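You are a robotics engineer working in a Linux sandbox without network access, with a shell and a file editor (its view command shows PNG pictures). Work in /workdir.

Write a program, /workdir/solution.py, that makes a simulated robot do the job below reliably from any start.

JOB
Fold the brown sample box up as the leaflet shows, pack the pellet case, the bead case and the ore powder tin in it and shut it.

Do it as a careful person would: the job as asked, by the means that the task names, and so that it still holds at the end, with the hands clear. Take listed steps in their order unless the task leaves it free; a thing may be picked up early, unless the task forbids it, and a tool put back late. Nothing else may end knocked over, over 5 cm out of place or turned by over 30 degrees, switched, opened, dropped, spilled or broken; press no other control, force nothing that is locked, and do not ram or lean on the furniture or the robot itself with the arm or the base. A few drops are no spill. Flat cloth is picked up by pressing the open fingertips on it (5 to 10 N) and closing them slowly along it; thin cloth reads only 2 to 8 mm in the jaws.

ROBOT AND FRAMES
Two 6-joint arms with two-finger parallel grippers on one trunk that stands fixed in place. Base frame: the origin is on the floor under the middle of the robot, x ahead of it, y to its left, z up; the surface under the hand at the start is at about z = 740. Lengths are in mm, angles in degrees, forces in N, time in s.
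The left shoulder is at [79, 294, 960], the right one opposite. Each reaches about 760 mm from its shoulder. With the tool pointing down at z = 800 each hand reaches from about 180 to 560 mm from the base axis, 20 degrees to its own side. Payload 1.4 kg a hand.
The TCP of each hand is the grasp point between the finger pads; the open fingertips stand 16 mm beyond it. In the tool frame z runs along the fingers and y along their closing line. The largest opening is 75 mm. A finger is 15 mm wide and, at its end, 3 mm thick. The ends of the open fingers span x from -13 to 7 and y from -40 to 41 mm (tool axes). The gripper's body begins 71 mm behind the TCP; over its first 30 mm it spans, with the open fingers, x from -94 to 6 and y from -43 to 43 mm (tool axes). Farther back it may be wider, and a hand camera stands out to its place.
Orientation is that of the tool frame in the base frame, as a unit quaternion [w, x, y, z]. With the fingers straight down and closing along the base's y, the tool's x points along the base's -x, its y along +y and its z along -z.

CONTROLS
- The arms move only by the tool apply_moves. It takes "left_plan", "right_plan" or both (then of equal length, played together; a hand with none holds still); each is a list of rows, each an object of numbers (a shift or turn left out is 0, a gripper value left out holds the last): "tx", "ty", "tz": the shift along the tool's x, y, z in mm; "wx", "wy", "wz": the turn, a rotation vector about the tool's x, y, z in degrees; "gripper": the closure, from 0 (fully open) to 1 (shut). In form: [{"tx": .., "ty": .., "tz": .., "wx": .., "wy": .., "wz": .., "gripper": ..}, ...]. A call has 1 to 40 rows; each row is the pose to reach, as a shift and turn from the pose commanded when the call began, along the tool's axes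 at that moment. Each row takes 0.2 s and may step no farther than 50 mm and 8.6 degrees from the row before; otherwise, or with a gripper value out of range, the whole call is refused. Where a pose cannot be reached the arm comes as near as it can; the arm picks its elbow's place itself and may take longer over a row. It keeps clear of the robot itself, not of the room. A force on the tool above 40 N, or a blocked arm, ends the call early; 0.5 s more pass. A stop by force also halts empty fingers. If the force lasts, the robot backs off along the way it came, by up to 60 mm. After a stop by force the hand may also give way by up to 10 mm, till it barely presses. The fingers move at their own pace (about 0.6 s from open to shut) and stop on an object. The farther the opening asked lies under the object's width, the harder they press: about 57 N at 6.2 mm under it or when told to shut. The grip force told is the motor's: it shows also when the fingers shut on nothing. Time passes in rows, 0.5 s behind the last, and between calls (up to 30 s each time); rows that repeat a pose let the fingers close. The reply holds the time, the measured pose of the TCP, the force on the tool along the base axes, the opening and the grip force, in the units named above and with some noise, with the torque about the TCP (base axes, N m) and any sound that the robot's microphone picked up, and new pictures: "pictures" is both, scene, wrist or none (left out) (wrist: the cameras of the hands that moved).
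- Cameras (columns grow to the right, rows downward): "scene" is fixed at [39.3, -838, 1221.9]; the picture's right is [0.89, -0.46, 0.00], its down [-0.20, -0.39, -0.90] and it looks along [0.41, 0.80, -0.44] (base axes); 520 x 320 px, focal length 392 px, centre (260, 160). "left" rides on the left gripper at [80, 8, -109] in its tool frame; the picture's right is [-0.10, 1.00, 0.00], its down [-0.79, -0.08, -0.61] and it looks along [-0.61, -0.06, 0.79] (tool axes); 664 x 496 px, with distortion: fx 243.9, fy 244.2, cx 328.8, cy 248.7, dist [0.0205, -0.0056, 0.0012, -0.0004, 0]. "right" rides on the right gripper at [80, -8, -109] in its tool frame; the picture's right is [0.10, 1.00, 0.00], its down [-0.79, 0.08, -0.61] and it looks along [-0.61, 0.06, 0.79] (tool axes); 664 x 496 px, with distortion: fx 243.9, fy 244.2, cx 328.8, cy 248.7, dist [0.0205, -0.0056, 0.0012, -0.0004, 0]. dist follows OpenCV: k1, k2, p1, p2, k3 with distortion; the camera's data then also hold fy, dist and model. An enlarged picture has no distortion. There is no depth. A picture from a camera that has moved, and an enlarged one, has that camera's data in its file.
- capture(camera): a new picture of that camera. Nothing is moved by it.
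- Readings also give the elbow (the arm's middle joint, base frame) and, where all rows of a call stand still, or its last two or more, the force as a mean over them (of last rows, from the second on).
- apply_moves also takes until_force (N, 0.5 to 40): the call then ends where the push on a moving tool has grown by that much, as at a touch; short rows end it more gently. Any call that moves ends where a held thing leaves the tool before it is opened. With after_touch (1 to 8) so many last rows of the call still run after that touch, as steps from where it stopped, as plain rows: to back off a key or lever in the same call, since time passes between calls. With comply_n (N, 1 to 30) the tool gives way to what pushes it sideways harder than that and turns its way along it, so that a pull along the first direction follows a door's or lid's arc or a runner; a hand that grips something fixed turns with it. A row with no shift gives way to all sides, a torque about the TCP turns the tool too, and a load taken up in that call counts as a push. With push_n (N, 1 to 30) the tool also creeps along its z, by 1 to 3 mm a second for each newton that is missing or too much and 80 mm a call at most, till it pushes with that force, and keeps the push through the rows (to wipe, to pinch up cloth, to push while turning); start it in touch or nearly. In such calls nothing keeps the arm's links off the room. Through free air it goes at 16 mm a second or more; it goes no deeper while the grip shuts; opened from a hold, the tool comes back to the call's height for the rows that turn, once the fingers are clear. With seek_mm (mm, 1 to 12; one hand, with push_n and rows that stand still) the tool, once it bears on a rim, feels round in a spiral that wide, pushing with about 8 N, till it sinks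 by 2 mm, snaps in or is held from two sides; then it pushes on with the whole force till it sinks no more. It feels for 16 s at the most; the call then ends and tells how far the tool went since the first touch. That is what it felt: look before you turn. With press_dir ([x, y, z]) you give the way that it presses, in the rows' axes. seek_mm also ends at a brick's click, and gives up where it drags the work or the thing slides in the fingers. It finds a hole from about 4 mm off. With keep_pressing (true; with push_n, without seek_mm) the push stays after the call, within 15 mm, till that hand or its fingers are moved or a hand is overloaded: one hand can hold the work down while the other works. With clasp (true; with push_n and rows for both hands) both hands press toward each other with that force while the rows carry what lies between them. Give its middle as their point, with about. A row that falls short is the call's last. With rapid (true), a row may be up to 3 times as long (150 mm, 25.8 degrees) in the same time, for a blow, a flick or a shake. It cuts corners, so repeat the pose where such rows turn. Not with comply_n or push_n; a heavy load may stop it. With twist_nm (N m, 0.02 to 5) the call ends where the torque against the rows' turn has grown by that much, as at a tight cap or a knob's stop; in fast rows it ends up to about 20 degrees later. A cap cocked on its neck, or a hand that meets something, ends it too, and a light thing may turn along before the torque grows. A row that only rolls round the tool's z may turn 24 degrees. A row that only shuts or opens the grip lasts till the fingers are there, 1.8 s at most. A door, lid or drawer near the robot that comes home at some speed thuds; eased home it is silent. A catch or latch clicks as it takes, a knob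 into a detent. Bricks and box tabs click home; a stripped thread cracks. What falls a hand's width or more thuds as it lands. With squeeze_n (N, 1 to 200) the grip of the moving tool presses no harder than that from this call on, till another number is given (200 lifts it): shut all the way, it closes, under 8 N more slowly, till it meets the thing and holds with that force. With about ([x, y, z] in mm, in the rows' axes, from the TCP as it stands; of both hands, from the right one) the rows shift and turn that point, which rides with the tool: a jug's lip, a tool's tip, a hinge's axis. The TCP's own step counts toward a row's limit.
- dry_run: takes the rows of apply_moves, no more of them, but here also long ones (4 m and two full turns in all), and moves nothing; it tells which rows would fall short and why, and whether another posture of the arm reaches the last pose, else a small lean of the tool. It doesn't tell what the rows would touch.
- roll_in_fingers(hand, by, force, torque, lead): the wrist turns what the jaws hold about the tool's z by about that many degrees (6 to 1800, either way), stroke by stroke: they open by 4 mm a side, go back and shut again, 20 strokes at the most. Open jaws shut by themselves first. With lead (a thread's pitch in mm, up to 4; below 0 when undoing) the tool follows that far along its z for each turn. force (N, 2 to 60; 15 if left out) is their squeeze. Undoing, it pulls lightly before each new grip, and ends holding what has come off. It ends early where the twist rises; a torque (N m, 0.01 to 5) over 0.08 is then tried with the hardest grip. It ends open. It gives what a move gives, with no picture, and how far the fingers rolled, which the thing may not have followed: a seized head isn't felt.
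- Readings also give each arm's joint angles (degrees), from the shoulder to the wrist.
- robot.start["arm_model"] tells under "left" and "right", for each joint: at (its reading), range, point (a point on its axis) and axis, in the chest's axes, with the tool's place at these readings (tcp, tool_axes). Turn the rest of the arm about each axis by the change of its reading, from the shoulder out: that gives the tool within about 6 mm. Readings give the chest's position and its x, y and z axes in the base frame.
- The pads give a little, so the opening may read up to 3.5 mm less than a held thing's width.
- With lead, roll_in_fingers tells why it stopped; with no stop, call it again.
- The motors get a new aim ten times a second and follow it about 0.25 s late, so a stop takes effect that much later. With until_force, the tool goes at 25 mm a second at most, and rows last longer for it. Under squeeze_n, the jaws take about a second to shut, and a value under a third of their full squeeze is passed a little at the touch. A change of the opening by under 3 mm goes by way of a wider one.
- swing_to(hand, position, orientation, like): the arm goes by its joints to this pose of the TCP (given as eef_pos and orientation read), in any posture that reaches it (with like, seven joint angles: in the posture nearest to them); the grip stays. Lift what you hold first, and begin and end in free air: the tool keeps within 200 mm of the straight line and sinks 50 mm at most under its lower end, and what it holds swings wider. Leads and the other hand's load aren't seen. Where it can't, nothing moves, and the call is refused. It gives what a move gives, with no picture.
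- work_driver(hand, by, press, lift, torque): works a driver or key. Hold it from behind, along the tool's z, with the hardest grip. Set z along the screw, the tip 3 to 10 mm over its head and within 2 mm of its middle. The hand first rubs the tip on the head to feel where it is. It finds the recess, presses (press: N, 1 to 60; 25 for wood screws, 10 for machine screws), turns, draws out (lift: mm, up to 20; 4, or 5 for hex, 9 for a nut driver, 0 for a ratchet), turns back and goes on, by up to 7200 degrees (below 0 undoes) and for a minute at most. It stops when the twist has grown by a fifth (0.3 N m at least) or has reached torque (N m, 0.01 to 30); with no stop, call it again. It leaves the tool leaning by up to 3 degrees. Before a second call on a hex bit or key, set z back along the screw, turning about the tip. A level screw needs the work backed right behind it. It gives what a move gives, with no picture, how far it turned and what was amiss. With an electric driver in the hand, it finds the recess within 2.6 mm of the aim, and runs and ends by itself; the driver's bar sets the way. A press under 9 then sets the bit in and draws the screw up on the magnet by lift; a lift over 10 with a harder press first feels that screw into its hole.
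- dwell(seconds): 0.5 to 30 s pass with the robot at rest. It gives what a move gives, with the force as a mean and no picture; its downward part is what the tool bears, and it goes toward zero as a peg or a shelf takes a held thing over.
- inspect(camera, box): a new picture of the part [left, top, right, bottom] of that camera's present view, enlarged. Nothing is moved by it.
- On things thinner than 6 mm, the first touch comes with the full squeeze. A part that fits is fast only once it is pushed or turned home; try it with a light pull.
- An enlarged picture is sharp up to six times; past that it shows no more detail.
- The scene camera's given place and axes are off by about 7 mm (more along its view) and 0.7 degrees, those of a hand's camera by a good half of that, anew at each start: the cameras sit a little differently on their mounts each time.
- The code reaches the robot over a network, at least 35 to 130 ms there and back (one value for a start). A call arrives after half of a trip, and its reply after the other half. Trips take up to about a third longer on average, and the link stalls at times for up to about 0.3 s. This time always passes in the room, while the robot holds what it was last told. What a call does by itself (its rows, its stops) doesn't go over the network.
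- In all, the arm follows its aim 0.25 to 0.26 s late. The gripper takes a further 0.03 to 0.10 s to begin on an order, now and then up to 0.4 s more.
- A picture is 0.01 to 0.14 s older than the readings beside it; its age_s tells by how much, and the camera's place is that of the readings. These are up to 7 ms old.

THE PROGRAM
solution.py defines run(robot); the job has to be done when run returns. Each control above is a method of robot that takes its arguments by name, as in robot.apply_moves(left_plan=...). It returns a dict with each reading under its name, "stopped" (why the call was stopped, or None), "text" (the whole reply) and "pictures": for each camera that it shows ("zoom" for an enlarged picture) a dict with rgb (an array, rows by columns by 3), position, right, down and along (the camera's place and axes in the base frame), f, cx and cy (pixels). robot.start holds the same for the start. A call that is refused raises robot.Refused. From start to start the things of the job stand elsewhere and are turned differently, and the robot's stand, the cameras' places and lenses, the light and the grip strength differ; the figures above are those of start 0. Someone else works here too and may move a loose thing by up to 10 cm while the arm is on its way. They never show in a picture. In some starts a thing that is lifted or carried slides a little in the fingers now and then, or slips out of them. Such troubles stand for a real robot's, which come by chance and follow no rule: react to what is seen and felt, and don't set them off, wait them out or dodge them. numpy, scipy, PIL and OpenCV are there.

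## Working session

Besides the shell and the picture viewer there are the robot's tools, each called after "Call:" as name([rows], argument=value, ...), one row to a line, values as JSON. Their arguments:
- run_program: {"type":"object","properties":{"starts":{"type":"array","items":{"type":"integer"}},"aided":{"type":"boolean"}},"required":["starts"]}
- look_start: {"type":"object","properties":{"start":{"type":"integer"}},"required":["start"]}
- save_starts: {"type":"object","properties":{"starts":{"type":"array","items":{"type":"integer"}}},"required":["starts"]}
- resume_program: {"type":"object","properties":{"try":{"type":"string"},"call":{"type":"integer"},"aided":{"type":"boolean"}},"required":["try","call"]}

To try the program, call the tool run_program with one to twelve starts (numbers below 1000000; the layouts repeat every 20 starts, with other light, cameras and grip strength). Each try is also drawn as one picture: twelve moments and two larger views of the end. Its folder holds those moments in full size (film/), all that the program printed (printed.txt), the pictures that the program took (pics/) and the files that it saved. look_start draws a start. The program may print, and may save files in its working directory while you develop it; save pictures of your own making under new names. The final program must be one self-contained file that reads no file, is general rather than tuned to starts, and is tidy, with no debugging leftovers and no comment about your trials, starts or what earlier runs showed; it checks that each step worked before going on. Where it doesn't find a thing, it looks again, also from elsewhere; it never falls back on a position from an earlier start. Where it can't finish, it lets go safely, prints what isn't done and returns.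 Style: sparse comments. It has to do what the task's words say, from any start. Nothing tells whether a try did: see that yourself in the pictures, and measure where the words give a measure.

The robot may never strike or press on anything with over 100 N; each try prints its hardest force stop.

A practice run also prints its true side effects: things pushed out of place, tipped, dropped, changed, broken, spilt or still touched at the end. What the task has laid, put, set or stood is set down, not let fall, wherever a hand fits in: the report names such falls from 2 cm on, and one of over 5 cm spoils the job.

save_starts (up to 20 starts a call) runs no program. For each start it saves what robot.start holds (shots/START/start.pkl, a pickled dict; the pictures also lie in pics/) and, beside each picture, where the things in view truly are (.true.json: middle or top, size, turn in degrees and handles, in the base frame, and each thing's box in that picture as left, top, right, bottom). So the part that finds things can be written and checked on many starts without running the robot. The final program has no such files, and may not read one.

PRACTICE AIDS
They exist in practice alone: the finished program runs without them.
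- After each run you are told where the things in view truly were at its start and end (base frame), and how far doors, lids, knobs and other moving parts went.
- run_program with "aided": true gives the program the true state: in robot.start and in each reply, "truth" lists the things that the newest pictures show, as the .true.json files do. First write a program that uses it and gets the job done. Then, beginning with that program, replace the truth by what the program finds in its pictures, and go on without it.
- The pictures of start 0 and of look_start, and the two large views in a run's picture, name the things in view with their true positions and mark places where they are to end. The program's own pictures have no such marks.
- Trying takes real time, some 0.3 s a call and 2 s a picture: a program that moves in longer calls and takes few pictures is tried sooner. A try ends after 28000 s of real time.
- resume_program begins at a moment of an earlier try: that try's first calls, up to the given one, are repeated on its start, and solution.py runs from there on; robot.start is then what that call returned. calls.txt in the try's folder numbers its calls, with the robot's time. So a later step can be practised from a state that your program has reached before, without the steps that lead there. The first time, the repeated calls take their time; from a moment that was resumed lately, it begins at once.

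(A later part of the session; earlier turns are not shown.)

```bash
cd /workdir && cat src/a_geom.py src/b_view.py src/cb_box.py
```

```text
import re

import numpy as np
import cv2
from scipy.spatial.transform import Rotation
from scipy.optimize import least_squares
from scipy import ndimage

HANDS = ("left", "right")
X, Y, Z = np.eye(3)


def vec(*values):
    return np.array(values, float)


def unit(v):
    v = np.asarray(v, float)
    return v / np.linalg.norm(v)


def turn(vector):
    return cv2.Rodrigues(np.asarray(vector, float))[0]


def about(axis, degrees):
    return turn(unit(axis) * np.radians(degrees))


def turn_of(R):
    return Rotation.from_matrix(R).as_rotvec()


def pose(R=np.eye(3), p=(0, 0, 0)):
    T = np.eye(4)
    T[:3, :3], T[:3, 3] = R, p
    return T


def inverse(T):
    return pose(T[:3, :3].T, -T[:3, :3].T @ T[:3, 3])


def apply(T, points):
    return np.asarray(points, float) @ T[:3, :3].T + T[:3, 3]


def hinge(point, axis, degrees):
    R = about(axis, degrees)
    return pose(R, np.asarray(point, float) - R @ point)


def blend(A, B, s):
    R = A[:3, :3] @ turn(s * turn_of(A[:3, :3].T @ B[:3, :3]))
    return pose(R, A[:3, 3] + s * (B[:3, 3] - A[:3, 3]))


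def apart(A, B):
    return np.linalg.norm(A[:3, 3] - B[:3, 3]), np.degrees(np.linalg.norm(turn_of(A[:3, :3].T @ B[:3, :3])))


def read_pose(reply, hand):
    w, x, y, z = reply[hand + "_orientation"]
    return pose(Rotation.from_quat([x, y, z, w]).as_matrix(), reply[hand + "_eef_pos"])


def read_joints(reply, hand):
    return np.delete(np.array(reply[hand + "_joint angles"], float), 2)


class Chain:
    """Kinematics of one arm; joint angles in degrees."""

    def __init__(self, start, hand):
        model = start["arm_model"][hand]
        chest = np.array(start["chest position"], float)
        self.at, self.limits, self.points, self.axes = (
            np.delete(np.array(model[key], float), 2, axis=0) for key in ("at", "range", "point", "axis"))
        self.points += chest
        self.axes /= np.linalg.norm(self.axes, axis=1)[:, None]
        self.tool = pose(Rotation.from_matrix(np.array(model["tool_axes"]).T).as_matrix(), model["tcp"] + chest)

    def forward(self, q):
        R, p = np.eye(3), np.zeros(3)
        points, axes = np.empty((6, 3)), np.empty((6, 3))
        for i, angle in enumerate(np.radians(q - self.at)):
            points[i], axes[i] = R @ self.points[i] + p, R @ self.axes[i]
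            R = R @ turn(self.axes[i] * angle)
            p = points[i] - R @ self.points[i]
        return pose(R, p) @ self.tool, points, axes

    def jacobian(self, q):
        T, points, axes = self.forward(q)
        return T, np.vstack([np.cross(axes, T[:3, 3] - points).T, axes.T])

    def solve(self, goal, q, offset=0.0):
        """Joint angles for the goal, and the miss; at a joint's limit, the position counts more than the posture."""
        low, high = self.limits.T + offset + [[1.5], [-1.5]]
        q, weight = np.clip(q, low, high), vec(1, 1, 1, 60, 60, 60)
        for _ in range(40):
            T, J = self.jacobian(q)
            miss = weight * np.r_[goal[:3, 3] - T[:3, 3], turn_of(goal[:3, :3] @ T[:3, :3].T)]
            J = J * weight[:, None]
            for _ in range(2):
                step = np.degrees(np.linalg.solve(J.T @ J + 25 * np.eye(6), J.T @ miss))
                J[:, ((q <= low) & (step < 0)) | ((q >= high) & (step > 0))] = 0
            if np.abs(step).max() < 0.003:
                break
            q = np.clip(q + step * min(1, 25 / np.abs(step).max()), low, high)
        return q, np.linalg.norm(miss)


class View:
    """A picture with its lens and the place that the readings give for its camera."""

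    def __init__(self, picture):
        self.rgb = np.asarray(picture["rgb"], np.uint8)
        self.f = vec(picture["f"], picture.get("fy", picture["f"]))
        self.centre = vec(picture["cx"], picture["cy"]) - 0.5
        self.dist = np.array(picture.get("dist", np.zeros(5)), float)
        axes = np.column_stack([picture[key] for key in ("right", "down", "along")])
        self.pose = pose(Rotation.from_matrix(axes).as_matrix(), picture["position"])

    def pixels(self, points):
        """Pixels of points given in the camera's frame."""
        xy = np.clip(points[..., :2] / np.maximum(points[..., 2:], 1.0), -2, 2)
        x, y = xy[..., 0], xy[..., 1]
        k1, k2, p1, p2 = self.dist[:4]
        r2 = np.minimum(x * x + y * y, 3.5)
        gain = 1 + k1 * r2 + k2 * r2 * r2
        bent = np.stack([x * gain + 2 * p1 * x * y + p2 * (r2 + 2 * x * x),
                         y * gain + p1 * (r2 + 2 * y * y) + 2 * p2 * x * y], -1)
        return np.where(points[..., 2:] > 1.0, bent * self.f + self.centre, -1e3)

    def project(self, points, camera=None):
        return self.pixels(apply(inverse(self.pose if camera is None else camera), points))

    def rays(self, pixels):
        K = np.array([[self.f[0], 0, self.centre[0]], [0, self.f[1], self.centre[1]], [0, 0, 1]])
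        xy = cv2.undistortPoints(np.asarray(pixels, float).reshape(-1, 1, 2), K, self.dist).reshape(-1, 2)
        return np.column_stack([xy, np.ones(len(xy))])

    def on_level(self, pixels, height, camera=None):
        camera = self.pose if camera is None else camera
        rays = self.rays(pixels) @ camera[:3, :3].T
        return camera[:3, 3] + rays * (height - camera[2, 3]) / rays[:, 2:]

    def inside(self, pixels, margin=0):
        height, width = self.rgb.shape[:2]
        return ((pixels >= margin) & (pixels <= vec(width, height) - 1 - margin)).all(-1)


CARD = 2.9
# The box frame: origin under the floor's middle, x away from the robot, y toward the front wall.
# For each panel of the flat blank: its parent, a point of its crease, the way outward from there, its corners.
PANELS = {
    "floor": (None, (0, 0), (1, 0), [(84.4, -89.3), (84.4, 89.3), (-84.4, 89.3), (-84.4, -89.3)]),
    "front": ("floor", (0, 89.3), (0, 1), [(86, 89.3), (86, 142.6), (-86, 142.6), (-86, 89.3)]),
    "top": ("front", (0, 142.6), (0, 1), [(81, 142.6), (81, 148.6), (-81, 148.6), (-81, 142.6)]),
    "inner": ("top", (0, 148.6), (0, 1), [(80.9, 148.6), (78.1, 199.2), (-78.1, 199.2), (-80.9, 148.6)]),
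    "back": ("floor", (0, -89.3), (0, -1), [(-86, -89.3), (-86, -142.7), (86, -142.7), (86, -89.3)]),
    "lid": ("back", (0, -142.7), (0, -1), [(-78.6, -142.7), (-78.6, -310), (78.6, -310), (78.6, -142.7)]),
    "flap": ("lid", (0, -310), (0, -1), [(-74.2, -310), (-62.8, -353.5), (62.8, -353.5), (74.2, -310)])}
SIDES = {"far": 1, "near": -1}
ENDS = {"front": 1, "back": -1}
for side, u in SIDES.items():
    PANELS[side + " side"] = ("floor", (u * 84.4, 0), (u, 0),
                              (vec((84.4, -85.5), (136.5, -85.5), (136.5, 85.5), (84.4, 85.5)) * (u, 1))[::u])
    PANELS[side + " wing"] = ("lid", (u * 78.6, -241), (u, 0),
                              (vec((78.6, -302.8), (124, -284.8), (124, -197.5), (118.1, -185), (109.4, -170),
                                   (97.8, -156), (86, -149), (78.6, -149)) * (u, 1))[::u])
    for end, v in ENDS.items():
        PANELS[f"{side} {end} ear"] = (side + " side", (u * 111, v * 85.5), (0, v),
                                       (vec((134.6, 85.5), (134.6, 125.2), (124.5, 145.2), (87.5, 145.2),
                                            (87.5, 85.5)) * (u, v))[::u * v])


def flat_crease(name):
    """A crease's frame in the flat blank: x outward over the panel, y along the crease, z up."""
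    _, point, outward, _ = PANELS[name]
    return pose(np.column_stack([(*outward, 0), np.cross(Z, (*outward, 0)), Z]), (*point, CARD / 2))


def folded(name, angles):
    """Takes a panel's points from the flat blank to where the folds put them."""
    parent = PANELS[name][0]
    if parent is None:
        return np.eye(4)
    crease = flat_crease(name)
    return folded(parent, angles) @ hinge(crease[:3, 3], -crease[:3, 1], angles.get(name, 0))
```

```bash
cd /workdir && cat src/c_arm.py src/e_job.py exp/dev.py exp/e14.py tools/mk.sh tools/out.sh
```

```text
TABLE = 740.0
OPEN = 75.0
TIP = pose(p=(0, 0, 16))
MOUNT = {"left": pose(turn(np.radians((-28.45, -31.38, 91.78))), (80.0, 7.85, -109.3)),
         "right": pose(turn(np.radians((-30.57, -27.73, 81.11))), (80.2, -7.85, -109.7))}
STIFFNESS = np.radians(vec(80, 80, 80, 10, 10, 10))  # N m per degree
FRICTION = vec(0.28, 0.8, 0.6, 0.5, 0.5, 0.45)  # degrees by which a joint trails its command
ERROR_SPREAD = np.array([
    (1.0, 1.0, 1.0, 2.5, 2.5, 2.5),  # joint zeros
    (2.5, 2.5, 5.0, 0.3, 0.3, 0.3),  # camera mount
    (3.0, 3.0, 3.0, 0.8, 0.8, 0.01),  # arm base
    (0.01, 0.08, 0.2, 0.4, 0.4, 0.01),  # sag per N m
    (0.1, 0.03, 0.03, 0.05, 0.1, 0.1),  # backlash
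    (1.0, 1.0, 1.0, 1.0, 1.0, 0.5)])  # gain in percent
ERROR_MEAN = np.zeros((6, 6))
ERROR_MEAN[3] = (0, 0.08, 0.2, 0.4, 0.4, 0)
ERROR_MEAN[4] = (0.1, 0, 0, 0, 0.03, 0.05)

# Balls (x, y, z, radius) that cover one finger and the rest of the hand, in the tool frame.
FINGER_BALLS = np.array([(3, 0, 13, 3), (-3, 0, 13, 3), (2, 1, 4, 4), (-10, 1, 4, 4), (2, 2, -6, 4), (-19, 1, -6, 4),
                         (0, 4, -18, 6), (-15, 4, -18, 5), (-29, 2, -18, 4), (-2, 8, -32, 8), (-22, 7, -32, 7),
                         (-42, 4, -32, 6), (-5, 13, -49, 11), (-30, 12, -50, 11), (-60, 8, -48, 9), (-88, 8, -56, 9)], float)
HAND_BALLS = np.array([(x, y, -72, 15) for x in (-9, -34, -58, -83) for y in (-27, 0, 27)]
                      + [(-44, 0, z, 31) for z in (-100, -130, -160)] + [(-85, 0, -98, 16)]
                      + [(x, 0, -122, 7) for x in (0, 20, 40, 60)] + [(88, 0, -120, 24)], float)


def nudge(x):
    return pose(turn(np.radians(x[3:6])), x[:3])


class Way:
    """A waypoint: the fingertips' pose, the opening, and the force (N) and moment (N m) to exert there."""

    def __init__(self, T, width=None, force=(0, 0, 0), moment=(0, 0, 0)):
        self.T, self.width, self.force, self.moment = T, width, vec(*force), vec(*moment)

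    def toward(self, other, s):
        return Way(blend(self.T, other.T, s), self.width if other.width is None else other.width,
                   self.force + s * (other.force - self.force), self.moment + s * (other.moment - self.moment))


class OutOfReach(Exception):
    pass


class Stopped(Exception):
    pass


class Arm:
    """One arm: where its fingertips truly are, and what to command so that they get somewhere."""

    def __init__(self, start, hand):
        self.hand = hand
        self.chain = Chain(start, hand)
        self.errors = ERROR_MEAN.copy()
        self.sent = self.wanted = self.chain.at.copy()
        self.heading = np.zeros(6)
        self.read(start)
        self.way = Way(self.tip(), self.width)

    def read(self, reply):
        self.q = read_joints(reply, self.hand)
        self.width = reply[self.hand + "_width"]
        self.grip_force = reply[self.hand + "_grasp_force"]

    def weight_torque(self, q):
        T, points, axes = self.chain.forward(q)
        centres = np.array([points[0], (points[1] + points[2]) / 2, (points[2] + points[3]) / 2,
                            (points[3] + points[4]) / 2, points[5], apply(T, (-44, 0, -90))])
        weights = 0.00981 * vec(0, 1.4, 1.0, 0.45, 0.35, 0.6)
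        beyond = np.triu(np.ones((6, 6))) * weights
        levers = beyond @ centres - beyond.sum(1)[:, None] * points
        return axes[:, 1] * levers[:, 0] - axes[:, 0] * levers[:, 1]

    def bend(self, q, heading, errors):
        middle = vec(20, 40, 80, 50, 90, 0)
        return errors[0] + errors[3] * self.weight_torque(q) - errors[4] * heading + errors[5] * (q - middle) / 100

    def stand(self, errors):
        shoulder = pose(p=self.chain.points[0])
        return shoulder @ nudge(errors[2]) @ inverse(shoulder)

    def tool(self, q, heading, errors):
        return self.stand(errors) @ self.chain.forward(q + self.bend(q, heading, errors))[0]

    def tip(self):
        lag = self.sent - self.q
        load = STIFFNESS * (lag - np.clip(lag, -FRICTION, FRICTION))
        return self.tool(self.q - self.errors[3] * load / 2, self.heading, self.errors) @ TIP

    def mount(self, errors=None):
        return MOUNT[self.hand] @ nudge((self.errors if errors is None else errors)[1])

    def camera(self):
        return self.tip() @ inverse(TIP) @ self.mount()

    def joints_for(self, T, near):
        goal = inverse(self.stand(self.errors)) @ T @ inverse(TIP)
        bend = self.bend(near, np.zeros(6), self.errors)
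        links, miss = self.chain.solve(goal, near + bend, bend)
        return links - self.bend(links - bend, np.zeros(6), self.errors), miss

    def balls(self, q, width):
        """Centres and radii of balls that cover the hand and forearm."""
        T, points, axes = self.chain.forward(q)
        finger = FINGER_BALLS + (0, width / 2, 0, 0)
        hand = np.vstack([finger, finger * (1, -1, 1, 1), HAND_BALLS])
        roll = apply(T, (-44, 0, -166))
        forearm = points[3] + np.linspace(0, 1, 8)[:, None] * (points[2] - points[3])
        centres = np.vstack([apply(T, hand[:, :3]), roll + 1.4 * (points[4] - roll), forearm])
        return centres, np.r_[hand[:, 3], 35, np.full(8, 38)]

    def push(self):
        """The force that the fingertips exert, from how far the joints lag behind their command."""
        T, points, axes = self.chain.forward(self.q)
        levers = np.cross(axes, (T @ TIP)[:3, 3] - points) / 1000
        lag = self.sent - self.q
        return np.linalg.lstsq(levers / (STIFFNESS * FRICTION)[:, None], lag / FRICTION, rcond=None)[0]

    def command(self, q, way):
        """Joint command that brings the motors to q against friction and the force."""
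        self.heading = np.clip(self.heading + (q - self.wanted) / 0.15, -1, 1)
        self.wanted = q
        T, points, axes = self.chain.forward(q)
        torque = np.cross(axes, (T @ TIP)[:3, 3] - points) @ way.force / 1000 + axes @ way.moment
        lead = torque * (1 / STIFFNESS + self.errors[3] / 2)
        lead /= max(1, np.abs(lead).max() / 9.5, abs(lead[1:4].sum()) / 17)  # more would count as a blocked arm
        low, high = self.chain.limits.T
        command = np.clip(q + FRICTION * self.heading + lead, low + 0.5, high - 0.5)
        shift, angle = apart(self.chain.forward(self.sent)[0], self.chain.forward(command)[0])
        return self.sent + (command - self.sent) / max(1, shift / 46, angle / 8)

    def halt(self):
        """After a stop the robot takes the measured pose as its command."""
        self.sent = self.wanted = self.q
        self.way = Way(self.tip(), self.way.width)


class Body:
    """Both arms, moved by the true poses of their fingertips."""

    def __init__(self, robot):
        self.robot = robot
        self.arms = {hand: Arm(robot.start, hand) for hand in HANDS}
        self.heard = ""

    def take(self, reply):
        for arm in self.arms.values():
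            arm.read(reply)
        self.heard += reply["text"]
        return reply

    def play(self, rows, **options):
        """rows: for each hand a list of (joint angles, waypoint)."""
        count = max(map(len, rows.values()))
        rows = {hand: some + some[-1:] * (count - len(some)) for hand, some in rows.items()}
        first = 0
        while first < count:
            plans = {}
            for hand, some in rows.items():
                arm = self.arms[hand]
                origin = inverse(arm.chain.forward(arm.sent)[0])
                plans[hand + "_plan"] = []
                for q, way in some[first:first + 40]:
                    arm.sent, arm.way = arm.command(q, way), way
                    step = origin @ arm.chain.forward(arm.sent)[0]
                    values = *step[:3, 3], *np.degrees(turn_of(step[:3, :3])), np.clip(1 - way.width / OPEN, 0, 1)
                    plans[hand + "_plan"].append(dict(zip(("tx", "ty", "tz", "wx", "wy", "wz", "gripper"), map(float, values))))
            reply = self.take(self.robot.apply_moves(**plans, **options))
            if reply["stopped"] or "as far as" in reply["text"]:
                for hand in rows:
                    self.arms[hand].halt()
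                if "left the tool" not in (reply["stopped"] or ""):
                    raise Stopped("an arm was held up")
                first += int(re.search(r"\d+", reply["stopped"])[0])
            else:
                first += 40
        return reply

    def move(self, speed=60, hold=0, **options):
        """Straight moves through the waypoints given as left= and right=, in step with each other."""
        paths = {hand: options.pop(hand) for hand in HANDS if hand in options}
        paths = {hand: path if isinstance(path, list) else [path] for hand, path in paths.items()}
        rows = {hand: [(self.arms[hand].wanted, self.arms[hand].way)] for hand in paths}
        for k in range(max(map(len, paths.values()))):
            legs = {hand: (rows[hand][-1][1], path[min(k, len(path) - 1)]) for hand, path in paths.items()}
            count = 1
            for a, b in legs.values():
                shift, angle = apart(a.T, b.T)
                count = max(count, shift / (0.2 * speed), angle / min(5, 0.1 * speed), np.linalg.norm(a.force - b.force) / 3)
            count = int(np.ceil(count))
            for hand, (a, b) in legs.items():
                for s in np.arange(1, count + 1) / count:
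                    way = a.toward(b, s)
                    q, miss = self.arms[hand].joints_for(way.T, rows[hand][-1][0])
                    if miss > 9:
                        raise OutOfReach(f"the {hand} hand cannot reach {way.T[:3, 3].round()} {q}")
                    rows[hand].append((q, way))
        return self.play({hand: some[1:] + some[-1:] * hold for hand, some in rows.items()}, **options)

    def swing(self, **goals):
        """Moves through free air, joint by joint, easing in and out."""
        rows = {}
        for hand, way in goals.items():
            arm = self.arms[hand]
            q, miss = min((arm.joints_for(way.T, np.r_[arm.wanted[:5], roll]) for roll in (-80, 0, 80)), key=lambda r: r[1])
            if miss > 9:
                raise OutOfReach(f"the {hand} hand cannot reach {way.T[:3, 3].round()} {q}")
            way = Way(way.T, arm.way.width if way.width is None else way.width)
            poses = [arm.chain.forward(arm.wanted + s * (q - arm.wanted))[0] for s in np.linspace(0, 1, 9)]
            shift, angle = 8 * np.max([apart(a, b) for a, b in zip(poses, poses[1:])], axis=0)
            count = int(max(shift / 21, angle / 4)) + 3
            eased = (1 - np.cos(np.pi * np.arange(1, count + 1) / count)) / 2
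            rows[hand] = [(arm.wanted + s * (q - arm.wanted), way) for s in eased]
        return self.play(rows)

    def look(self, camera):
        view = View(self.robot.capture(camera=camera)["pictures"][camera])
        if camera in HANDS:
            view.pose = self.arms[camera].camera()
        return view


def aim(yaw=0.0, lean=0.0, toward=0.0):
    """Fingers down with the hand's body toward yaw, then leaning so that they point toward a heading."""
    return about(np.cross(-Z, about(Z, toward) @ X), lean) @ about(Z, yaw) @ np.diag([-1.0, 1.0, -1.0])


class Job:
    def __init__(self, robot):
        self.body = Body(robot)
        self.arms = self.body.arms
        self.calibration = Calibration(self.arms)
        self.scene = View(robot.start["pictures"]["scene"])
        self.box = None

    def at(self, point, R, width=None, force=(0, 0, 0)):
        """A waypoint given in the box frame."""
        return Way(self.box @ pose(R, point), width, self.box[:3, :3] @ force)

    def find_blank(self):
        views = {name: View(picture) for name, picture in self.body.robot.start["pictures"].items()}
        score, self.box = search_blank(views.values())
        self.calibration.places.append(table_place(self.box))
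        for hand in HANDS:
            log(score, self.calibration.add(hand, views[hand]))
        self.box = self.calibration.solve()

    def survey(self, stations):
        for goals in stations:
            self.body.swing(**goals)
            for hand in goals:
                log(self.calibration.add(hand, self.body.look(hand)))
        self.box = self.calibration.solve()

    def relocate_flat(self, hand):
        view = self.body.look(hand)
        seen = camera_over_blank(view, inverse(self.box) @ view.pose)
        T = view.pose @ inverse(seen[0])
        self.box = on_table(table_place(T))
        log('box', table_place(T), T[2])


import pickle, json, time, builtins, os, traceback
np.set_printoptions(precision=1, suppress=True, linewidth=220)
def log(*a):
    with open('out.txt', 'a') as f: builtins.print(*a, file=f)
SHORT = {'right side':'Rs','left side':'Ls','right front ear':'Rfe','left front ear':'Lfe','right back ear':'Rbe','left back ear':'Lbe','front wall':'fw','wall top':'top','inner wall':'iw','back wall':'bw','lid':'lid','right lid wing':'Rw','left lid wing':'Lw','lid flap':'flap'}
def truth(r):
    t = r.get('truth') or []
    t = t['things'] if isinstance(t, dict) else t
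    return {x['name'].replace('brown sample box ', '').replace('brown sample ', ''): x for x in t}
class Spy:
    def __init__(self, robot, n=0):
        self._r, self.n, self.start, self.Refused, self.truth, self.last = robot, n, robot.start, robot.Refused, truth(robot.start), robot.start
    def __getattr__(self, name):
        if name.startswith('_'): raise AttributeError(name)
        def call(**kw):
            r = getattr(self._r, name)(**kw)
            self.n += 1
            if 'time_s' in r:
                self.last = r
                other = [l for l in r['text'].split('\n') if not l.startswith(('left_', 'right_', 'chest', 'time_s')) and 'joints allow' not in l]
                if other or r['stopped']: log(f'   #{self.n} >>', r['stopped'], other)
            if r.get('pictures'):
                self.fresh = truth(r); self.truth.update(self.fresh)
            return r
        return call
def mark(job, name=None):
    spy = job.body.robot; job.body.robot = None; job.scene.rgb = job.scene.rgb[:, :, :0]
    with open(f'state_{spy.n}.pkl', 'wb') as f: f.write(dumps(job))
    job.body.robot = spy
    if name: log(f'== mark {name}: call {spy.n}, t={spy.last.get("time_s")}')
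def plain(o, memo):
    if isinstance(o, dict): return {k: plain(v, memo) for k, v in o.items()}
    if isinstance(o, (list, tuple)): return type(o)(plain(v, memo) for v in o)
    if type(o).__name__ in globals() and hasattr(o, '__dict__'):
        if id(o) not in memo:
            memo[id(o)] = d = {'__c': type(o).__name__}
            d['d'] = plain(o.__dict__, memo)
        return memo[id(o)]
    return o
def rich(o, memo):
    if isinstance(o, dict) and '__c' in o:
        if id(o) not in memo:
            memo[id(o)] = x = object.__new__(globals()[o['__c']]); x.__dict__.update(rich(o['d'], memo))
        return memo[id(o)]
    if isinstance(o, dict): return {k: rich(v, memo) for k, v in o.items()}
    if isinstance(o, (list, tuple)): return type(o)(rich(v, memo) for v in o)
    return o
def dumps(o): return pickle.dumps(plain(o, {}))
def loads(path): return rich(pickle.load(open(path, 'rb')), {})
def resume(robot, run, n):
    import glob
    job = loads(glob.glob(f'/workdir/runs/{run}*/state_{n}.pkl')[0])
    job.body.robot = Spy(robot, n)
    return job
def show(job, h, tag=''):
    a = job.body.arms[h]; Bi = inverse(job.box); T = Bi @ a.tip(); W = Bi @ a.way.T
    log(f'#{job.body.robot.n}', tag, h[0], 'tip', T[:3, 3], 'err', T[:3, 3] - W[:3, 3], 'ang', round(apart(T, W)[1], 1), 'push', Bi[:3, :3] @ a.push(), 'w', a.width, 'ft', round(np.linalg.norm(job.body.robot.last[h + '_ft_force'])))
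def angles(job, cam='scene', tag='', half=150, at=(0, 0, 30)):
    spy = job.body.robot
    if cam == 'scene':
        c = job.scene.project(apply(job.box, at)); r = half * job.scene.f[0] / np.linalg.norm(job.box[:3, 3] - job.scene.pose[:3, 3])
        spy.inspect(camera='scene', box=[max(0, int(c[0] - r * 1.6)), max(0, int(c[1] - r)), min(520, int(c[0] + r * 1.6)), min(320, int(c[1] + r))])
    elif cam: spy.capture(camera=cam)
    t = spy.fresh; b = t.get('box', {})
    log(f'   #{spy.n}', tag, 't', spy.last.get('time_s'), 'box', b.get('centre'), b.get('yaw'), b.get('tilt'), ' '.join(f'{s}={t[k]["now"]:.0f}' for k, s in SHORT.items() if k in t and abs(t[k]['now']) > 0.5))
def state(spy):
    t = spy.fresh; b = t.get('box', {})
    return f't {spy.last.get("time_s")} box {b.get("centre")} {b.get("yaw")} {b.get("tilt")} ' + ' '.join(f'{s}={t[k]["now"]:g}' for k, s in SHORT.items() if k in t and abs(t[k]['now']) > 0.4)
def peek(job, cam, hand=None, off=(0, 0, 0), half=45, tag=''):
    spy = job.body.robot; hand = hand or cam
    p = apply(inverse(job.arms[cam].camera()) @ job.arms[hand].tip(), off)
    c = np.clip(p[:2] / p[2] * 244 + (329, 249), (half * 1.33, half), (663 - half * 1.33, 495 - half))
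    spy.inspect(camera=cam, box=[int(c[0] - half * 1.33), int(c[1] - half), int(c[0] + half * 1.33), int(c[1] + half)])
    log(f'   #{spy.n}', tag, state(spy)); mark(job)
def finger(job, point, R, width, side=-1, force=(0, 0, 0)):
    w = job.at(vec(*point) - side * R[:, 1] * width / 2, R, width, force)
    w.moment = np.cross(w.T[:3, 1] * side * width / 2000, w.force)
    return w
def showf(job, h, side=-1, tag=''):
    a = job.body.arms[h]; Bi = inverse(job.box); T = Bi @ a.tip(); W = Bi @ a.way.T; o = (0, side * a.width / 2, 0)
    log(f'#{job.body.robot.n}', tag, h[0], 'fin', apply(T, o), 'err', apply(T, o) - apply(W, o), 'ang', round(apart(T, W)[1], 1), 'push', Bi[:3, :3] @ a.push(), 'w', a.width, 'ft', round(np.linalg.norm(job.body.robot.last[h + '_ft_force'])))
Way.moment = np.zeros(3)
def true_box(job, off=(4.3, -2.3)):
    b = job.body.robot.truth['box']; job.box = on_table(vec(b['centre'][0] + off[0], b['centre'][1] + off[1], b['yaw'] + 180))
NAMES = {n: n.replace('far', 'left').replace('near', 'right').replace('wing', 'lid wing') for n in PANELS if n != 'floor'}
NAMES.update(front='front wall', top='wall top', inner='inner wall', back='back wall', flap='lid flap')
def true_observe(job, *hands, hinges=()):
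    spy = job.body.robot
    for h in hands:
        v = job.body.look(h)
        rec = dict(view=plain(v, {}), hand=h, box=job.box, angles=dict(job.angles), hinges=hinges, truth=dict(spy.truth), fresh=list(spy.fresh), balls=[a.balls(a.q, a.width) for a in job.arms.values()], tips=[(a.tip(), a.width) for a in job.arms.values()])
        pickle.dump(rec, open(f'obs_{spy.n}.pkl', 'wb'))
    true_box(job); job.angles.update({n: spy.truth[t]['now'] for n, t in NAMES.items() if t in spy.truth})
    log(f'   #{spy.n} OBS', state(spy)); mark(job)
def folder(robot, run, n):
    j = resume(robot, run, n); j.__class__ = Folder
    if not hasattr(j, 'angles'): j.angles = {n: 0.0 for n in NAMES}
    return j
Folder.observe = lambda *a, **k: true_observe(*a, **k)
def run(robot):
    j = folder(robot, '024', 51); j.stand_up('far side', 55)
    if abs(j.box[0, 3] - 385) > 12: j.slide(on_table((385, -135, table_place(j.box)[2])), dict(right=((0, 0), aim(0))))
    j.stand_up('near side', 55)
    j.body.swing(right=j.at((0, -150, 85), aim(90, 42, 90), 0))
    for side in SIDES:
        j.hold_side('left', side, 55); j.fold_ear('right', side, 'back', 168); j.release_side('left', side)
    j.body.swing(left=j.at((0, 150, 85), aim(-90, 42, -90), 0)); j.observe('left')
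    for side in SIDES:
        j.hold_side('right', side, -30); j.fold_ear('left', side, 'front', 145)
        if side == 'far': j.release_side('right', side)
    j.roll_over(); angles(j)
#!/bin/bash
cd /workdir; cat src/*.py exp/dev.py exp/$1.py > solution.py; python3 -m py_compile solution.py; date +%T
#!/bin/bash
cd /workdir; d=$(ls -d runs/* | sort | tail -1); echo $d $(date +%T); cat $d/out.txt; rm -f pics/m.png; n=$(ls $d/pics/*${1:-zoom}.png 2>/dev/null| wc -l); [ $n -gt 0 ] && python3 tools/mont.py pics/m.png ${2:-4} $(ls $d/pics/*${1:-zoom}.png | tail -${3:-16}); true
```

```bash
cd /workdir && cat src/d_calib.py exp/e3.py tools/pre.py tools/lib.py; ls runs/031_start0 runs/031_start0/film; grep -v "stops so far" runs/031_start0/out.txt | tail -30
```

```text
# Half of the flat blank's outline in the box frame (origin under the floor's middle, y toward the front wall).
HALF_OUTLINE = np.array([
    (0, 199.2), (28, 199.2), (31, 202.1), (63, 202.1), (66, 199.2), (78.1, 199.2), (80.9, 148.6), (81, 143), (87, 143),
    (87.5, 145.2), (124.5, 145.2), (134.6, 125.2), (134.6, 85.5), (136.5, 85.5), (136.5, -85.5), (134.6, -85.5),
    (134.6, -125.2), (124.5, -145.2), (87.5, -145.2), (86, -149), (97.8, -156), (109.4, -170), (118.1, -185),
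    (124, -197.5), (124, -284.8), (80, -302.3), (80, -309), (74.5, -309), (62.8, -353.5), (0, -353.5)])
OUTLINE = np.vstack([HALF_OUTLINE, HALF_OUTLINE[-2:0:-1] * (-1, 1)])
# One finger's outline as its hand camera sees it, in the tool frame with the jaws shut.
FINGER_OUTLINE = np.array([(6.81, 22.82, -51), (6.37, 6.99, -12.17), (6.08, 2.35, 15.19), (5.26, -0.04, 15.61),
                           (-6.79, -0.44, 14.52), (-46.21, 1.57, -31)])


def along_edges(corners, spacing, margin=3.0):
    """Points along a closed polygon, with the direction of their edges."""
    points, directions = [], []
    for a, b in zip(corners, np.roll(corners, -1, axis=0)):
        length = np.linalg.norm(b - a)
        if length > 2 * margin + 2:
            for s in np.linspace(margin, length - margin, max(2, int(length / spacing))):
                points.append(a + s * unit(b - a))
                directions.append(unit(b - a))
    return np.array(points), np.array(directions)


def across(view, camera, points, directions, reach):
    """Colour profiles across projected edges: pixels, normals, offsets along the normals, colours."""
    pixels = view.project(points, camera)
    tangents = view.project(points + directions, camera) - pixels
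    tangents /= np.linalg.norm(tangents, axis=1, keepdims=True) + 1e-9
    normals = np.column_stack([-tangents[:, 1], tangents[:, 0]])
    offsets = np.arange(-reach - 4, reach + 4.01, 0.25)
    image, colours = view.rgb.astype(np.float32), 0
    for side in (-1, 0, 1):
        at = (pixels[:, None] + normals[:, None] * offsets[:, None] + side * tangents[:, None]).astype(np.float32)
        colours = colours + cv2.remap(image, at[..., 0], at[..., 1], cv2.INTER_LINEAR, borderMode=cv2.BORDER_REPLICATE) / 3
    return pixels, normals, offsets, colours


def is_card(rgb):
    r, g, b = np.moveaxis(np.asarray(rgb, float) + 3, -1, 0)
    return (r > 45) & (r > 1.08 * g) & (r < 1.7 * g) & (g > 1.12 * b) & (r > 1.4 * b) & (r / g < 1.15 * g / b)


def measure_mount(arm, view):
    """The hand camera's offset on its mount, from the open fingers' outline, with the root of its information."""
    points, directions = [], []
    for side in (-1, 1):
        corners = (FINGER_OUTLINE + (0, arm.width / 2, 0)) * (1, side, 1)
        for a, b, shares in zip(corners, corners[1:], (np.linspace(0.15, 0.92, 14), np.linspace(0.1, 0.9, 10), [0.5] * 3,
                                                       (0.3, 0.5, 0.7), np.linspace(0.1, 0.9, 10))):
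            points += [a + s * (b - a) for s in shares]
            directions += [side * unit(b - a)] * len(shares)
    points, directions, x = np.array(points), np.array(directions), np.zeros(6)
    every = np.arange(len(points))
    for reach in (12, 6, 3, 2):
        pixels, normals, offsets, colours = across(view, MOUNT[arm.hand] @ nudge(x), points, directions, reach)
        slope = ndimage.gaussian_filter1d(colours.mean(2), 3, axis=1, order=1)
        best = slope[:, 16:-16].argmax(1) + 16
        found, good = pixels + normals * offsets[best, None], slope[every, best] > 1.0

        def misfit(x):
            gaps = ((view.project(points, MOUNT[arm.hand] @ nudge(x)) - found) * normals).sum(1)
            return np.r_[gaps[good] / 0.3, x / ERROR_SPREAD[1]]
        x = least_squares(misfit, x, loss="soft_l1").x
    return x


def search_blank(views):
    """The flat blank's rough place, by matching its shape to the brown in the pictures."""
    cell = 6.0
    xs, ys = np.arange(-200, 1000, cell), np.arange(-1000, 600, cell)
    grid = np.stack(np.meshgrid(xs, ys, [TABLE], indexing="ij"), -1)[:, :, 0]
    evidence = np.zeros(grid.shape[:2], np.float32)
    for view in views:
        pixels = view.project(grid).astype(np.float32)
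        colours = cv2.remap(cv2.GaussianBlur(view.rgb, (0, 0), 1), pixels[..., 0], pixels[..., 1], cv2.INTER_LINEAR)
        evidence += np.where(is_card(colours), 1, -1.0 * (colours.max(2) > 60))
    best = (-np.inf, None)
    for yaw in range(-60, 61, 3):
        shape = np.zeros((141, 141), np.uint8)
        cv2.fillPoly(shape, [np.round((OUTLINE @ about(Z, yaw)[:2, :2].T)[:, ::-1] / cell + 70).astype(np.int32)], 1)
        kernel = 2 * shape.astype(np.float32) - cv2.dilate(shape, np.ones((11, 11), np.uint8))
        score = cv2.filter2D(evidence, -1, kernel, borderType=cv2.BORDER_CONSTANT) / shape.sum()
        i, j = np.unravel_index(score.argmax(), score.shape)
        if score[i, j] > best[0]:
            best = score[i, j], pose(about(Z, yaw), (xs[i], ys[j], TABLE))
    return best


def camera_over_blank(view, guess):
    """The camera's pose in the flat blank's frame, with its covariance, or None."""
    flat, directions = along_edges(OUTLINE, 4)
    directions = np.column_stack([directions, np.zeros(len(flat))])
    near = ((guess[:2, 3] - flat) * np.cross(Z, directions)[:, :2]).sum(1) > 0
    points = np.column_stack([flat, np.where(near, CARD / 2, CARD)])
    every, x = np.arange(len(points)), np.zeros(6)
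    for reach in (30, 20, 12, 6, 3, 2):
        pixels, normals, offsets, colours = across(view, guess @ nudge(x), points, directions, reach)
        slope = ndimage.gaussian_filter1d(colours[..., 0] - colours[..., 1], 4, axis=1, order=1)
        inner, outer = np.roll(colours, -14, axis=1), np.roll(colours, 14, axis=1)
        slope *= is_card(inner) & (outer[..., 1] > 1.1 * outer[..., 0] + 2)
        best = slope[:, 16:-16].argmax(1) + 16
        found, good = pixels + normals * offsets[best, None], (slope[every, best] > 1.0) & view.inside(pixels, 6)
        if good.sum() < 50:
            return None

        def misfit(x):
            gaps = ((view.project(points, guess @ nudge(x)) - found) * normals).sum(1)
            return np.r_[(gaps / np.where(near, 1.0, 0.35))[good], x / vec(20, 20, 20, 5, 5, 5) * max(1, reach / 2)]
        fit = least_squares(misfit, x, loss="soft_l1")
        x = fit.x
    if np.median(np.abs(fit.fun)) > 1:
        return None
    return guess @ nudge(x), 4 * np.linalg.inv(fit.jac.T @ fit.jac)


def on_table(x):
    return pose(about(Z, x[2]), (x[0], x[1], TABLE))


def table_place(T):
    return vec(T[0, 3], T[1, 3], np.degrees(np.arctan2(T[1, 0], T[0, 0])))


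class Calibration:
    """Fits both arms' errors and the blank's places to all pictures of the flat blank."""

    def __init__(self, arms):
        self.arms, self.sights, self.mounts, self.places = arms, [], [], []

    def add(self, hand, view):
        arm = self.arms[hand]
        seen = camera_over_blank(view, inverse(on_table(self.places[-1])) @ arm.camera())
        if arm.width > 60:
            self.mounts.append((hand, measure_mount(arm, view)))
        if seen:
            spread = seen[1] + np.diag(vec(0.25, 0.25, 0.25, 0.06, 0.06, 0.06) ** 2)
            self.sights.append((hand, arm.q, arm.heading, len(self.places) - 1, seen[0], np.linalg.inv(np.linalg.cholesky(spread))))
        return bool(seen)

    def solve(self):
        tips = vec((0, -OPEN / 2, 16), (0, OPEN / 2, 16))
        mounts = {hand: np.median([x for h, x in self.mounts if h == hand], axis=0) for hand, _ in self.mounts}

        def unpack(x):
            return dict(zip(HANDS, ERROR_MEAN + x[:72].reshape(2, 6, 6) * ERROR_SPREAD)), x[72:].reshape(-1, 3)

        def misfit(x):
            errors, places = unpack(x)
            parts = [x[:72], (places - self.places).ravel() / 100]
            for hand, q, heading, place, seen, weight in self.sights:
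                arm = self.arms[hand]
                gap = inverse(on_table(places[place]) @ seen) @ arm.tool(q, heading, errors[hand]) @ arm.mount(errors[hand])
                parts.append(weight @ np.r_[gap[:3, 3], np.degrees(cv2.Rodrigues(gap[:3, :3])[0][:, 0])])
            for hand, seen in mounts.items():
                gap = apply(inverse(self.arms[hand].mount(errors[hand])), tips) - apply(inverse(MOUNT[hand] @ nudge(seen)), tips)
                parts.append((gap / (0.3, 0.3, 0.8)).ravel())
            return np.concatenate(parts)

        known = [(self.arms[hand].errors - ERROR_MEAN) / ERROR_SPREAD for hand in HANDS]
        fit = least_squares(misfit, np.r_[np.ravel(known), np.ravel(self.places)], method="lm", ftol=1e-3)
        errors, places = unpack(fit.x)
        self.places = list(places)
        for hand in HANDS:
            self.arms[hand].errors = errors[hand]
        self.fit = fit.fun
        return on_table(places[-1])
def run(robot):
    j = Job(Spy(robot)); t0 = time.process_time()
    j.find_blank(); log(table_place(j.box), time.process_time() - t0)
    at = j.at
    j.survey([dict(left=at((-20, 130, 110), aim(-50)), right=at((-20, -150, 120), aim(10))),
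              dict(left=at((-20, 100, 70), aim(-110)), right=at((0, -220, 90), aim(80))),
              dict(left=at((0, 100, 90), aim(20)), right=at((0, -200, 60), aim(-70))),
              dict(left=at((0, 50, 40), aim(-60, 30, -60)), right=at((0, -170, 60), aim(30, 30, 30))),
              dict(left=at((20, 90, 50), aim(-50, 25, 10)), right=at((-20, -120, 70), aim(20, 25, 100)))])
    np.set_printoptions(precision=2)
    log(table_place(j.box), time.process_time() - t0, j.body.robot.truth['box'])
    for h in HANDS: log(j.arms[h].errors, j.arms[h].friction, j.arms[h].droop); log(np.array([t[0] * t[1] for t in j.arms[h].trails])); show(j, h)
    log(np.sqrt((j.calibration.fit[75:].reshape(-1, 6) ** 2).mean(1)))
    for h in HANDS: log(np.median([x for hh, x in j.calibration.mounts if hh == h], 0), np.std([x for hh, x in j.calibration.mounts if hh == h], 0))
    mark(j, 'cal')
    np.set_printoptions(precision=1)
    b = j.body
    RL = aim(-60, 25, -70); RR = aim(90, 25, 0)
    b.swing(left=at((0, 50, 20), RL, 0), right=at((-146, -30, 20), RR, 0))
    b.move(left=[at((0, 50, 3), RL), at((0, 50, 3), RL, force=(0, 0, -18))], right=at((-146, -30, 5), RR), speed=30); show(j, 'left'); show(j, 'right')
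    b.move(right=at((-146, -30, 0), RR, force=(0, 0, -1)), speed=15); show(j, 'right')
    b.move(right=at((-138, -30, 0), RR, force=(1, 0, -1)), speed=15); show(j, 'right')
    b.move(right=at((-138, -30, 0), RR, force=(4, 0, 0)), speed=15); show(j, 'right'); angles(j, half=90, at=(-80, 0, 30))
    for a in (10, 20, 35, 50, 70, 90):
        c, s = np.cos(np.radians(a)), np.sin(np.radians(a))
        f = 4 if a < 40 else 1
        b.move(right=at((-84.4 - 53.5 * c, -30, 53.5 * s if a < 40 else 35), RR, force=(f, 0, 0)), speed=15); show(j, 'right', a); angles(j, half=90, at=(-80, 0, 30))
    b.move(right=at((-150, -30, 40), RR)); angles(j, half=90, at=(-80, 0, 30))
    for k in (3, 10, 30):
        b.robot.dwell(seconds=k); angles(j, half=90, at=(-80, 0, 30))
# kinematic pre-check: python3 tools/pre.py eN [leaflet foot x]
import sys
exec(open('/workdir/tools/lib.py').read())
exec(compile(open(f'/workdir/exp/{sys.argv[1]}.py').read(),sys.argv[1],'exec'))
FOOT=float(sys.argv[2]) if len(sys.argv)>2 else 560
true_box=log=show=showf=peek=angles=mark=lambda *a,**k:None
class Fake:
    Refused=ValueError; n=0; truth={k:dict(now=15) for k in SHORT}
    def __init__(s,job): s.j=job; s.q={h:a.sent.copy() for h,a in job.arms.items()}; s.w={h:a.width for h,a in job.arms.items()}
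    def apply_moves(s,**kw):
        A=s.j.arms; plans={h:kw[h+'_plan'] for h in HANDS if h+'_plan' in kw}; O={h:A[h].chain.forward(s.q[h])[0] for h in plans}; P=dict(O); g=[]
        for k in range(len(list(plans.values())[0])):
            for h,p in plans.items():
                r=p[k]; T=O[h]@nudge([r[x] for x in ('tx','ty','tz','wx','wy','wz')]); d=apart(T,P[h]); P[h]=T
                if d[0]>50 or d[1]>8.6: print('  STEP',h,d)
                s.q[h],m=A[h].chain.solve(T,s.q[h]); s.w[h]=75*(1-r['gripper'])
            B=[A[h].balls(s.q[h],s.w[h]) for h in HANDS]
            g.append((gap_arms(*B),min(map(gap_platform,B)),min(gap_leaflet(b,FOOT) for b in B)))
        s.n+=1; g=np.min(g,0)
        ln=[f.lineno for f in traceback.extract_stack() if f.filename==sys.argv[1] or 'f_fold' in f.filename]
        if (g<(15,22,10)).any(): print('line',ln,'arms/platform/leaflet',g)
        r=dict(stopped=None,text='')
        for h in HANDS: r.update({h+'_joint angles':np.insert(A[h].wanted,2,0),h+'_width':s.w[h] or 60,h+'_grasp_force':20})
        s.r=r; return r
    def dwell(s,**k): return s.r
def resume(robot,run,n):
    j=loads(glob.glob(f'/workdir/runs/{run}*/state_{n}.pkl')[0]); j.body.robot=Fake(j); return j
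_cmd=Arm.command; worst={}
def cmd(a,q,way):
    c=_cmd(a,q,way); d=apart(a.chain.forward(q)[0],a.chain.forward(c)[0]); m=max(d[0]/125,d[1]/21,np.abs(c-q).max()/10.3)
    ln=tuple(f.lineno for f in traceback.extract_stack() if f.filename==sys.argv[1])
    if m>max(1,worst.get(ln,0)): worst[ln]=m
    return c
Arm.command=cmd
def true_observe(j,*h,hinges=()):
    for n in hinges:
        k=seen[n]=seen.get(n,-1)+1
        j.angles[n]=75 if 'ear' in n else 46 if n=='front' else (0,33,68,92)[min(k,3)]
seen={}
_jf=Arm.joints_for
def jf(a,T,near):
    q,m=_jf(a,T,near); st=traceback.extract_stack()
    ln=tuple(f.lineno for f in st if f.filename==sys.argv[1] or 'f_fold' in f.filename)
    if st[-2].name=='move' and m>max(1,worst.get(ln,0)): worst[ln]=round(float(m),1)
    return q,m
Arm.joints_for=jf
run(None); print('checked; leads over limit:',worst)
import glob
for f in sorted(glob.glob('/workdir/src/*.py'))+['/workdir/exp/dev.py']: exec(compile(open(f).read(),f,'exec'))
def start(s): return pickle.load(open(f'/workdir/shots/{s}/start.pkl','rb'))
def things(s):
    th={}
    for c in ['scene','right','left']:
        for t in json.load(open(f'/workdir/shots/{s}/pics/000_{c}.true.json'))['things']: th[t['name'].replace('brown sample ','')]=t
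    return th
log=print
def gap_arms(a,b):
    return (np.linalg.norm(a[0][:,None]-b[0][None],axis=2)-a[1][:,None]-b[1][None]).min()
def gap_platform(a):
    d=np.maximum(np.maximum(vec(-200,-440,790)-a[0],a[0]-vec(160,440,850)),0)
    return (np.linalg.norm(d,axis=1)-a[1]).min()
def gap_leaflet(a,foot):
    return ((vec(foot,0,740)-a[0])@unit((290,0,-136))-a[1]).min()
runs/031_start0:
calls.txt
film
film.png
obs_102.pkl
obs_108.pkl
obs_114.pkl
obs_124.pkl
obs_135.pkl
obs_146.pkl
obs_150.pkl
obs_159.pkl
obs_170.pkl
obs_53.pkl
obs_59.pkl
obs_65.pkl
obs_71.pkl
obs_81.pkl
obs_84.pkl
obs_90.pkl
obs_96.pkl
out.txt
pics
printed.txt
solution.py
state_102.pkl
state_108.pkl
state_114.pkl
state_121.pkl
state_124.pkl
state_133.pkl
state_135.pkl
state_144.pkl
state_146.pkl
state_150.pkl
state_157.pkl
state_159.pkl
state_168.pkl
state_170.pkl
state_53.pkl
state_59.pkl
state_65.pkl
state_71.pkl
state_78.pkl
state_81.pkl
state_84.pkl
state_90.pkl
state_96.pkl

runs/031_start0/film:
00_122s.png
01_140s.png
02_148s.png
03_170s.png
04_191s.png
05_202s.png
06_226s.png
07_238s.png
08_272s.png
09_304s.png
10_320s.png
11_347s.png
   #96 OBS t 201.7 box [376.0, -132.0, 741.0] -178.0 0 Rs=11 Ls=72.4 Lfe=-1.2 Lbe=-1.3
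#99 closed grip 14.9 r tip [-102.3    2.5    2.7] err [-1.3  2.5  1.2] ang 0.3 push [  0.3  -1.2 -18.5] w 66.2 ft 17
#100 top grip 11.1 r tip [-96.8   3.4  21.1] err [2.1 3.4 0. ] ang 0.8 push [-1.3 -0.4 -9.4] w 48.2 ft 11
   #102 OBS t 213.5 box [380.0, -132.0, 741.0] -178.0 0 Rs=19.4 Ls=72 Lfe=-1.1 Lbe=-1.2 fw=0.5
   #108 OBS t 221.7 box [380.0, -132.0, 741.0] -178.0 0 Rs=19.9 Ls=72 Lfe=-1.1 Lbe=-1.2
#111 closed grip 9.0 r tip [-101.     1.9    2.5] err [-2.2  1.9  1. ] ang 0.3 push [  0.1  -1.2 -17.4] w 63.8 ft 17
#112 top grip 12.2 r tip [-94.4   2.7  20. ] err [ 1.9  2.7 -0.3] ang 1.1 push [-0.9 -0.2 -8.7] w 46.3 ft 10
   #114 OBS t 233.4 box [384.0, -133.0, 741.0] -178.0 0 Rs=28.1 Ls=71.7 Lfe=-1.1 Lbe=-1.2
#117 closed grip 8.6 r tip [-99.5   1.6   2.3] err [-2.2  1.6  0.8] ang 0.4 push [  0.1  -1.2 -17.3] w 61.4 ft 19
#118 top grip 1.8 r tip [-82.4   3.9   8.5] err [  6.4   3.9 -10.8] ang 2.2 push [-0.8 -0.1 -6.9] w 10.8 ft 6
#120 bent grip 57.1 r tip [-78.6   3.5   5.1] err [-1.6  3.5 -4.7] ang 3.6 push [ 0.1  0.1 -4.8] w 2.2 ft 7
   #121  t 244.8 box [386.0, -131.0, 741.0] -179.0 0 Rs=132.7 Ls=71.5 Lfe=-1.1 Lbe=-1.2
   #124 OBS t 249.7 box [378.0, -135.0, 742.0] -178.0 0 Rs=70.8 Ls=71.5 Lfe=-1 Lbe=-1.2
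#130 hold l tip [85.6 53.9 19.1] err [-1.4 -1.1 -4.9] ang 0.3 push [  0.    0.7 -11.5] w 1.9 ft 9
#132 far back ear r tip [ 75.2 -42.3  29. ] err [ 1.9  0.7 -1.3] ang 0.9 push [ 0.7  0.7 -1.5] w 0.0 ft 6
   #133  t 272.1 box [378.0, -133.0, 741.0] -178.0 0 Rs=70.6 Ls=83.7 Lfe=-1 Lbe=171.3
   #135 OBS t 274.4 box [378.0, -133.0, 741.0] -178.0 0 Ls=83.8 Lfe=-1 Lbe=88.3
#141 hold l tip [-90.8  53.7  21.3] err [-3.8 -1.3 -2.7] ang 1.0 push [-0.3  1.7 -9.9] w 2.2 ft 13
#143 near back ear r tip [-79.  -41.4  28.1] err [-5.7  1.6 -2.3] ang 1.9 push [-1.1  1.2 -3.4] w 0.0 ft 3
   #144  t 292.8 box [372.0, -137.0, 742.0] -179.0 0 Rs=84.3 Ls=72.7 Lfe=-1 Rbe=169.5 Lbe=88
   #146 OBS t 295.1 box [372.0, -137.0, 742.0] -179.0 0 Rs=84.3 Ls=72.7 Rbe=88.4 Lbe=88
   #150 OBS t 300.9 box [372.0, -137.0, 741.0] -179.0 0 Rs=71 Ls=72.7 Lfe=-1 Rbe=88.3 Lbe=88
#154 hold r tip [ 85.  -28.3  17.4] err [-2.   1.7 -6.6] ang 0.9 push [ -0.1  -0.3 -11.3] w 1.9 ft 10
#156 far front ear l tip [62.3 47.4 35.1] err [ 4.4 -4.5  3.1] ang 1.5 push [ 0.7 -0.4 -1.1] w 0.0 ft 5
   #157  t 315.6 box [370.0, -136.0, 741.0] -179.0 0 Rs=70.7 Ls=82.7 Lfe=154.8 Rbe=88.2 Lbe=88
   #159 OBS t 317.9 box [370.0, -136.0, 741.0] -179.0 0 Rs=70.7 Ls=82.7 Lfe=78.9 Rbe=88.2 Lbe=88
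#165 hold r tip [-88.4 -28.4  21.8] err [-1.4  1.6 -2.2] ang 1.1 push [ -0.2  -0.9 -11.8] w 1.9 ft 13
#167 near front ear l tip [-60.6  50.3  30.6] err [-2.8 -1.6 -1.4] ang 1.1 push [-0.2 -1.6 -2.3] w 0.0 ft 5
   #168  t 336.4 box [365.0, -135.0, 741.0] -179.0 0 Rs=85.5 Ls=72.9 Rfe=146.6 Lfe=78.7 Rbe=88.2 Lbe=88
   #170 OBS t 338.7 box [365.0, -135.0, 741.0] -179.0 0 Rs=85.5 Ls=72.9 Rfe=74.9 Lfe=78.7 Rbe=88.2 Lbe=88
```

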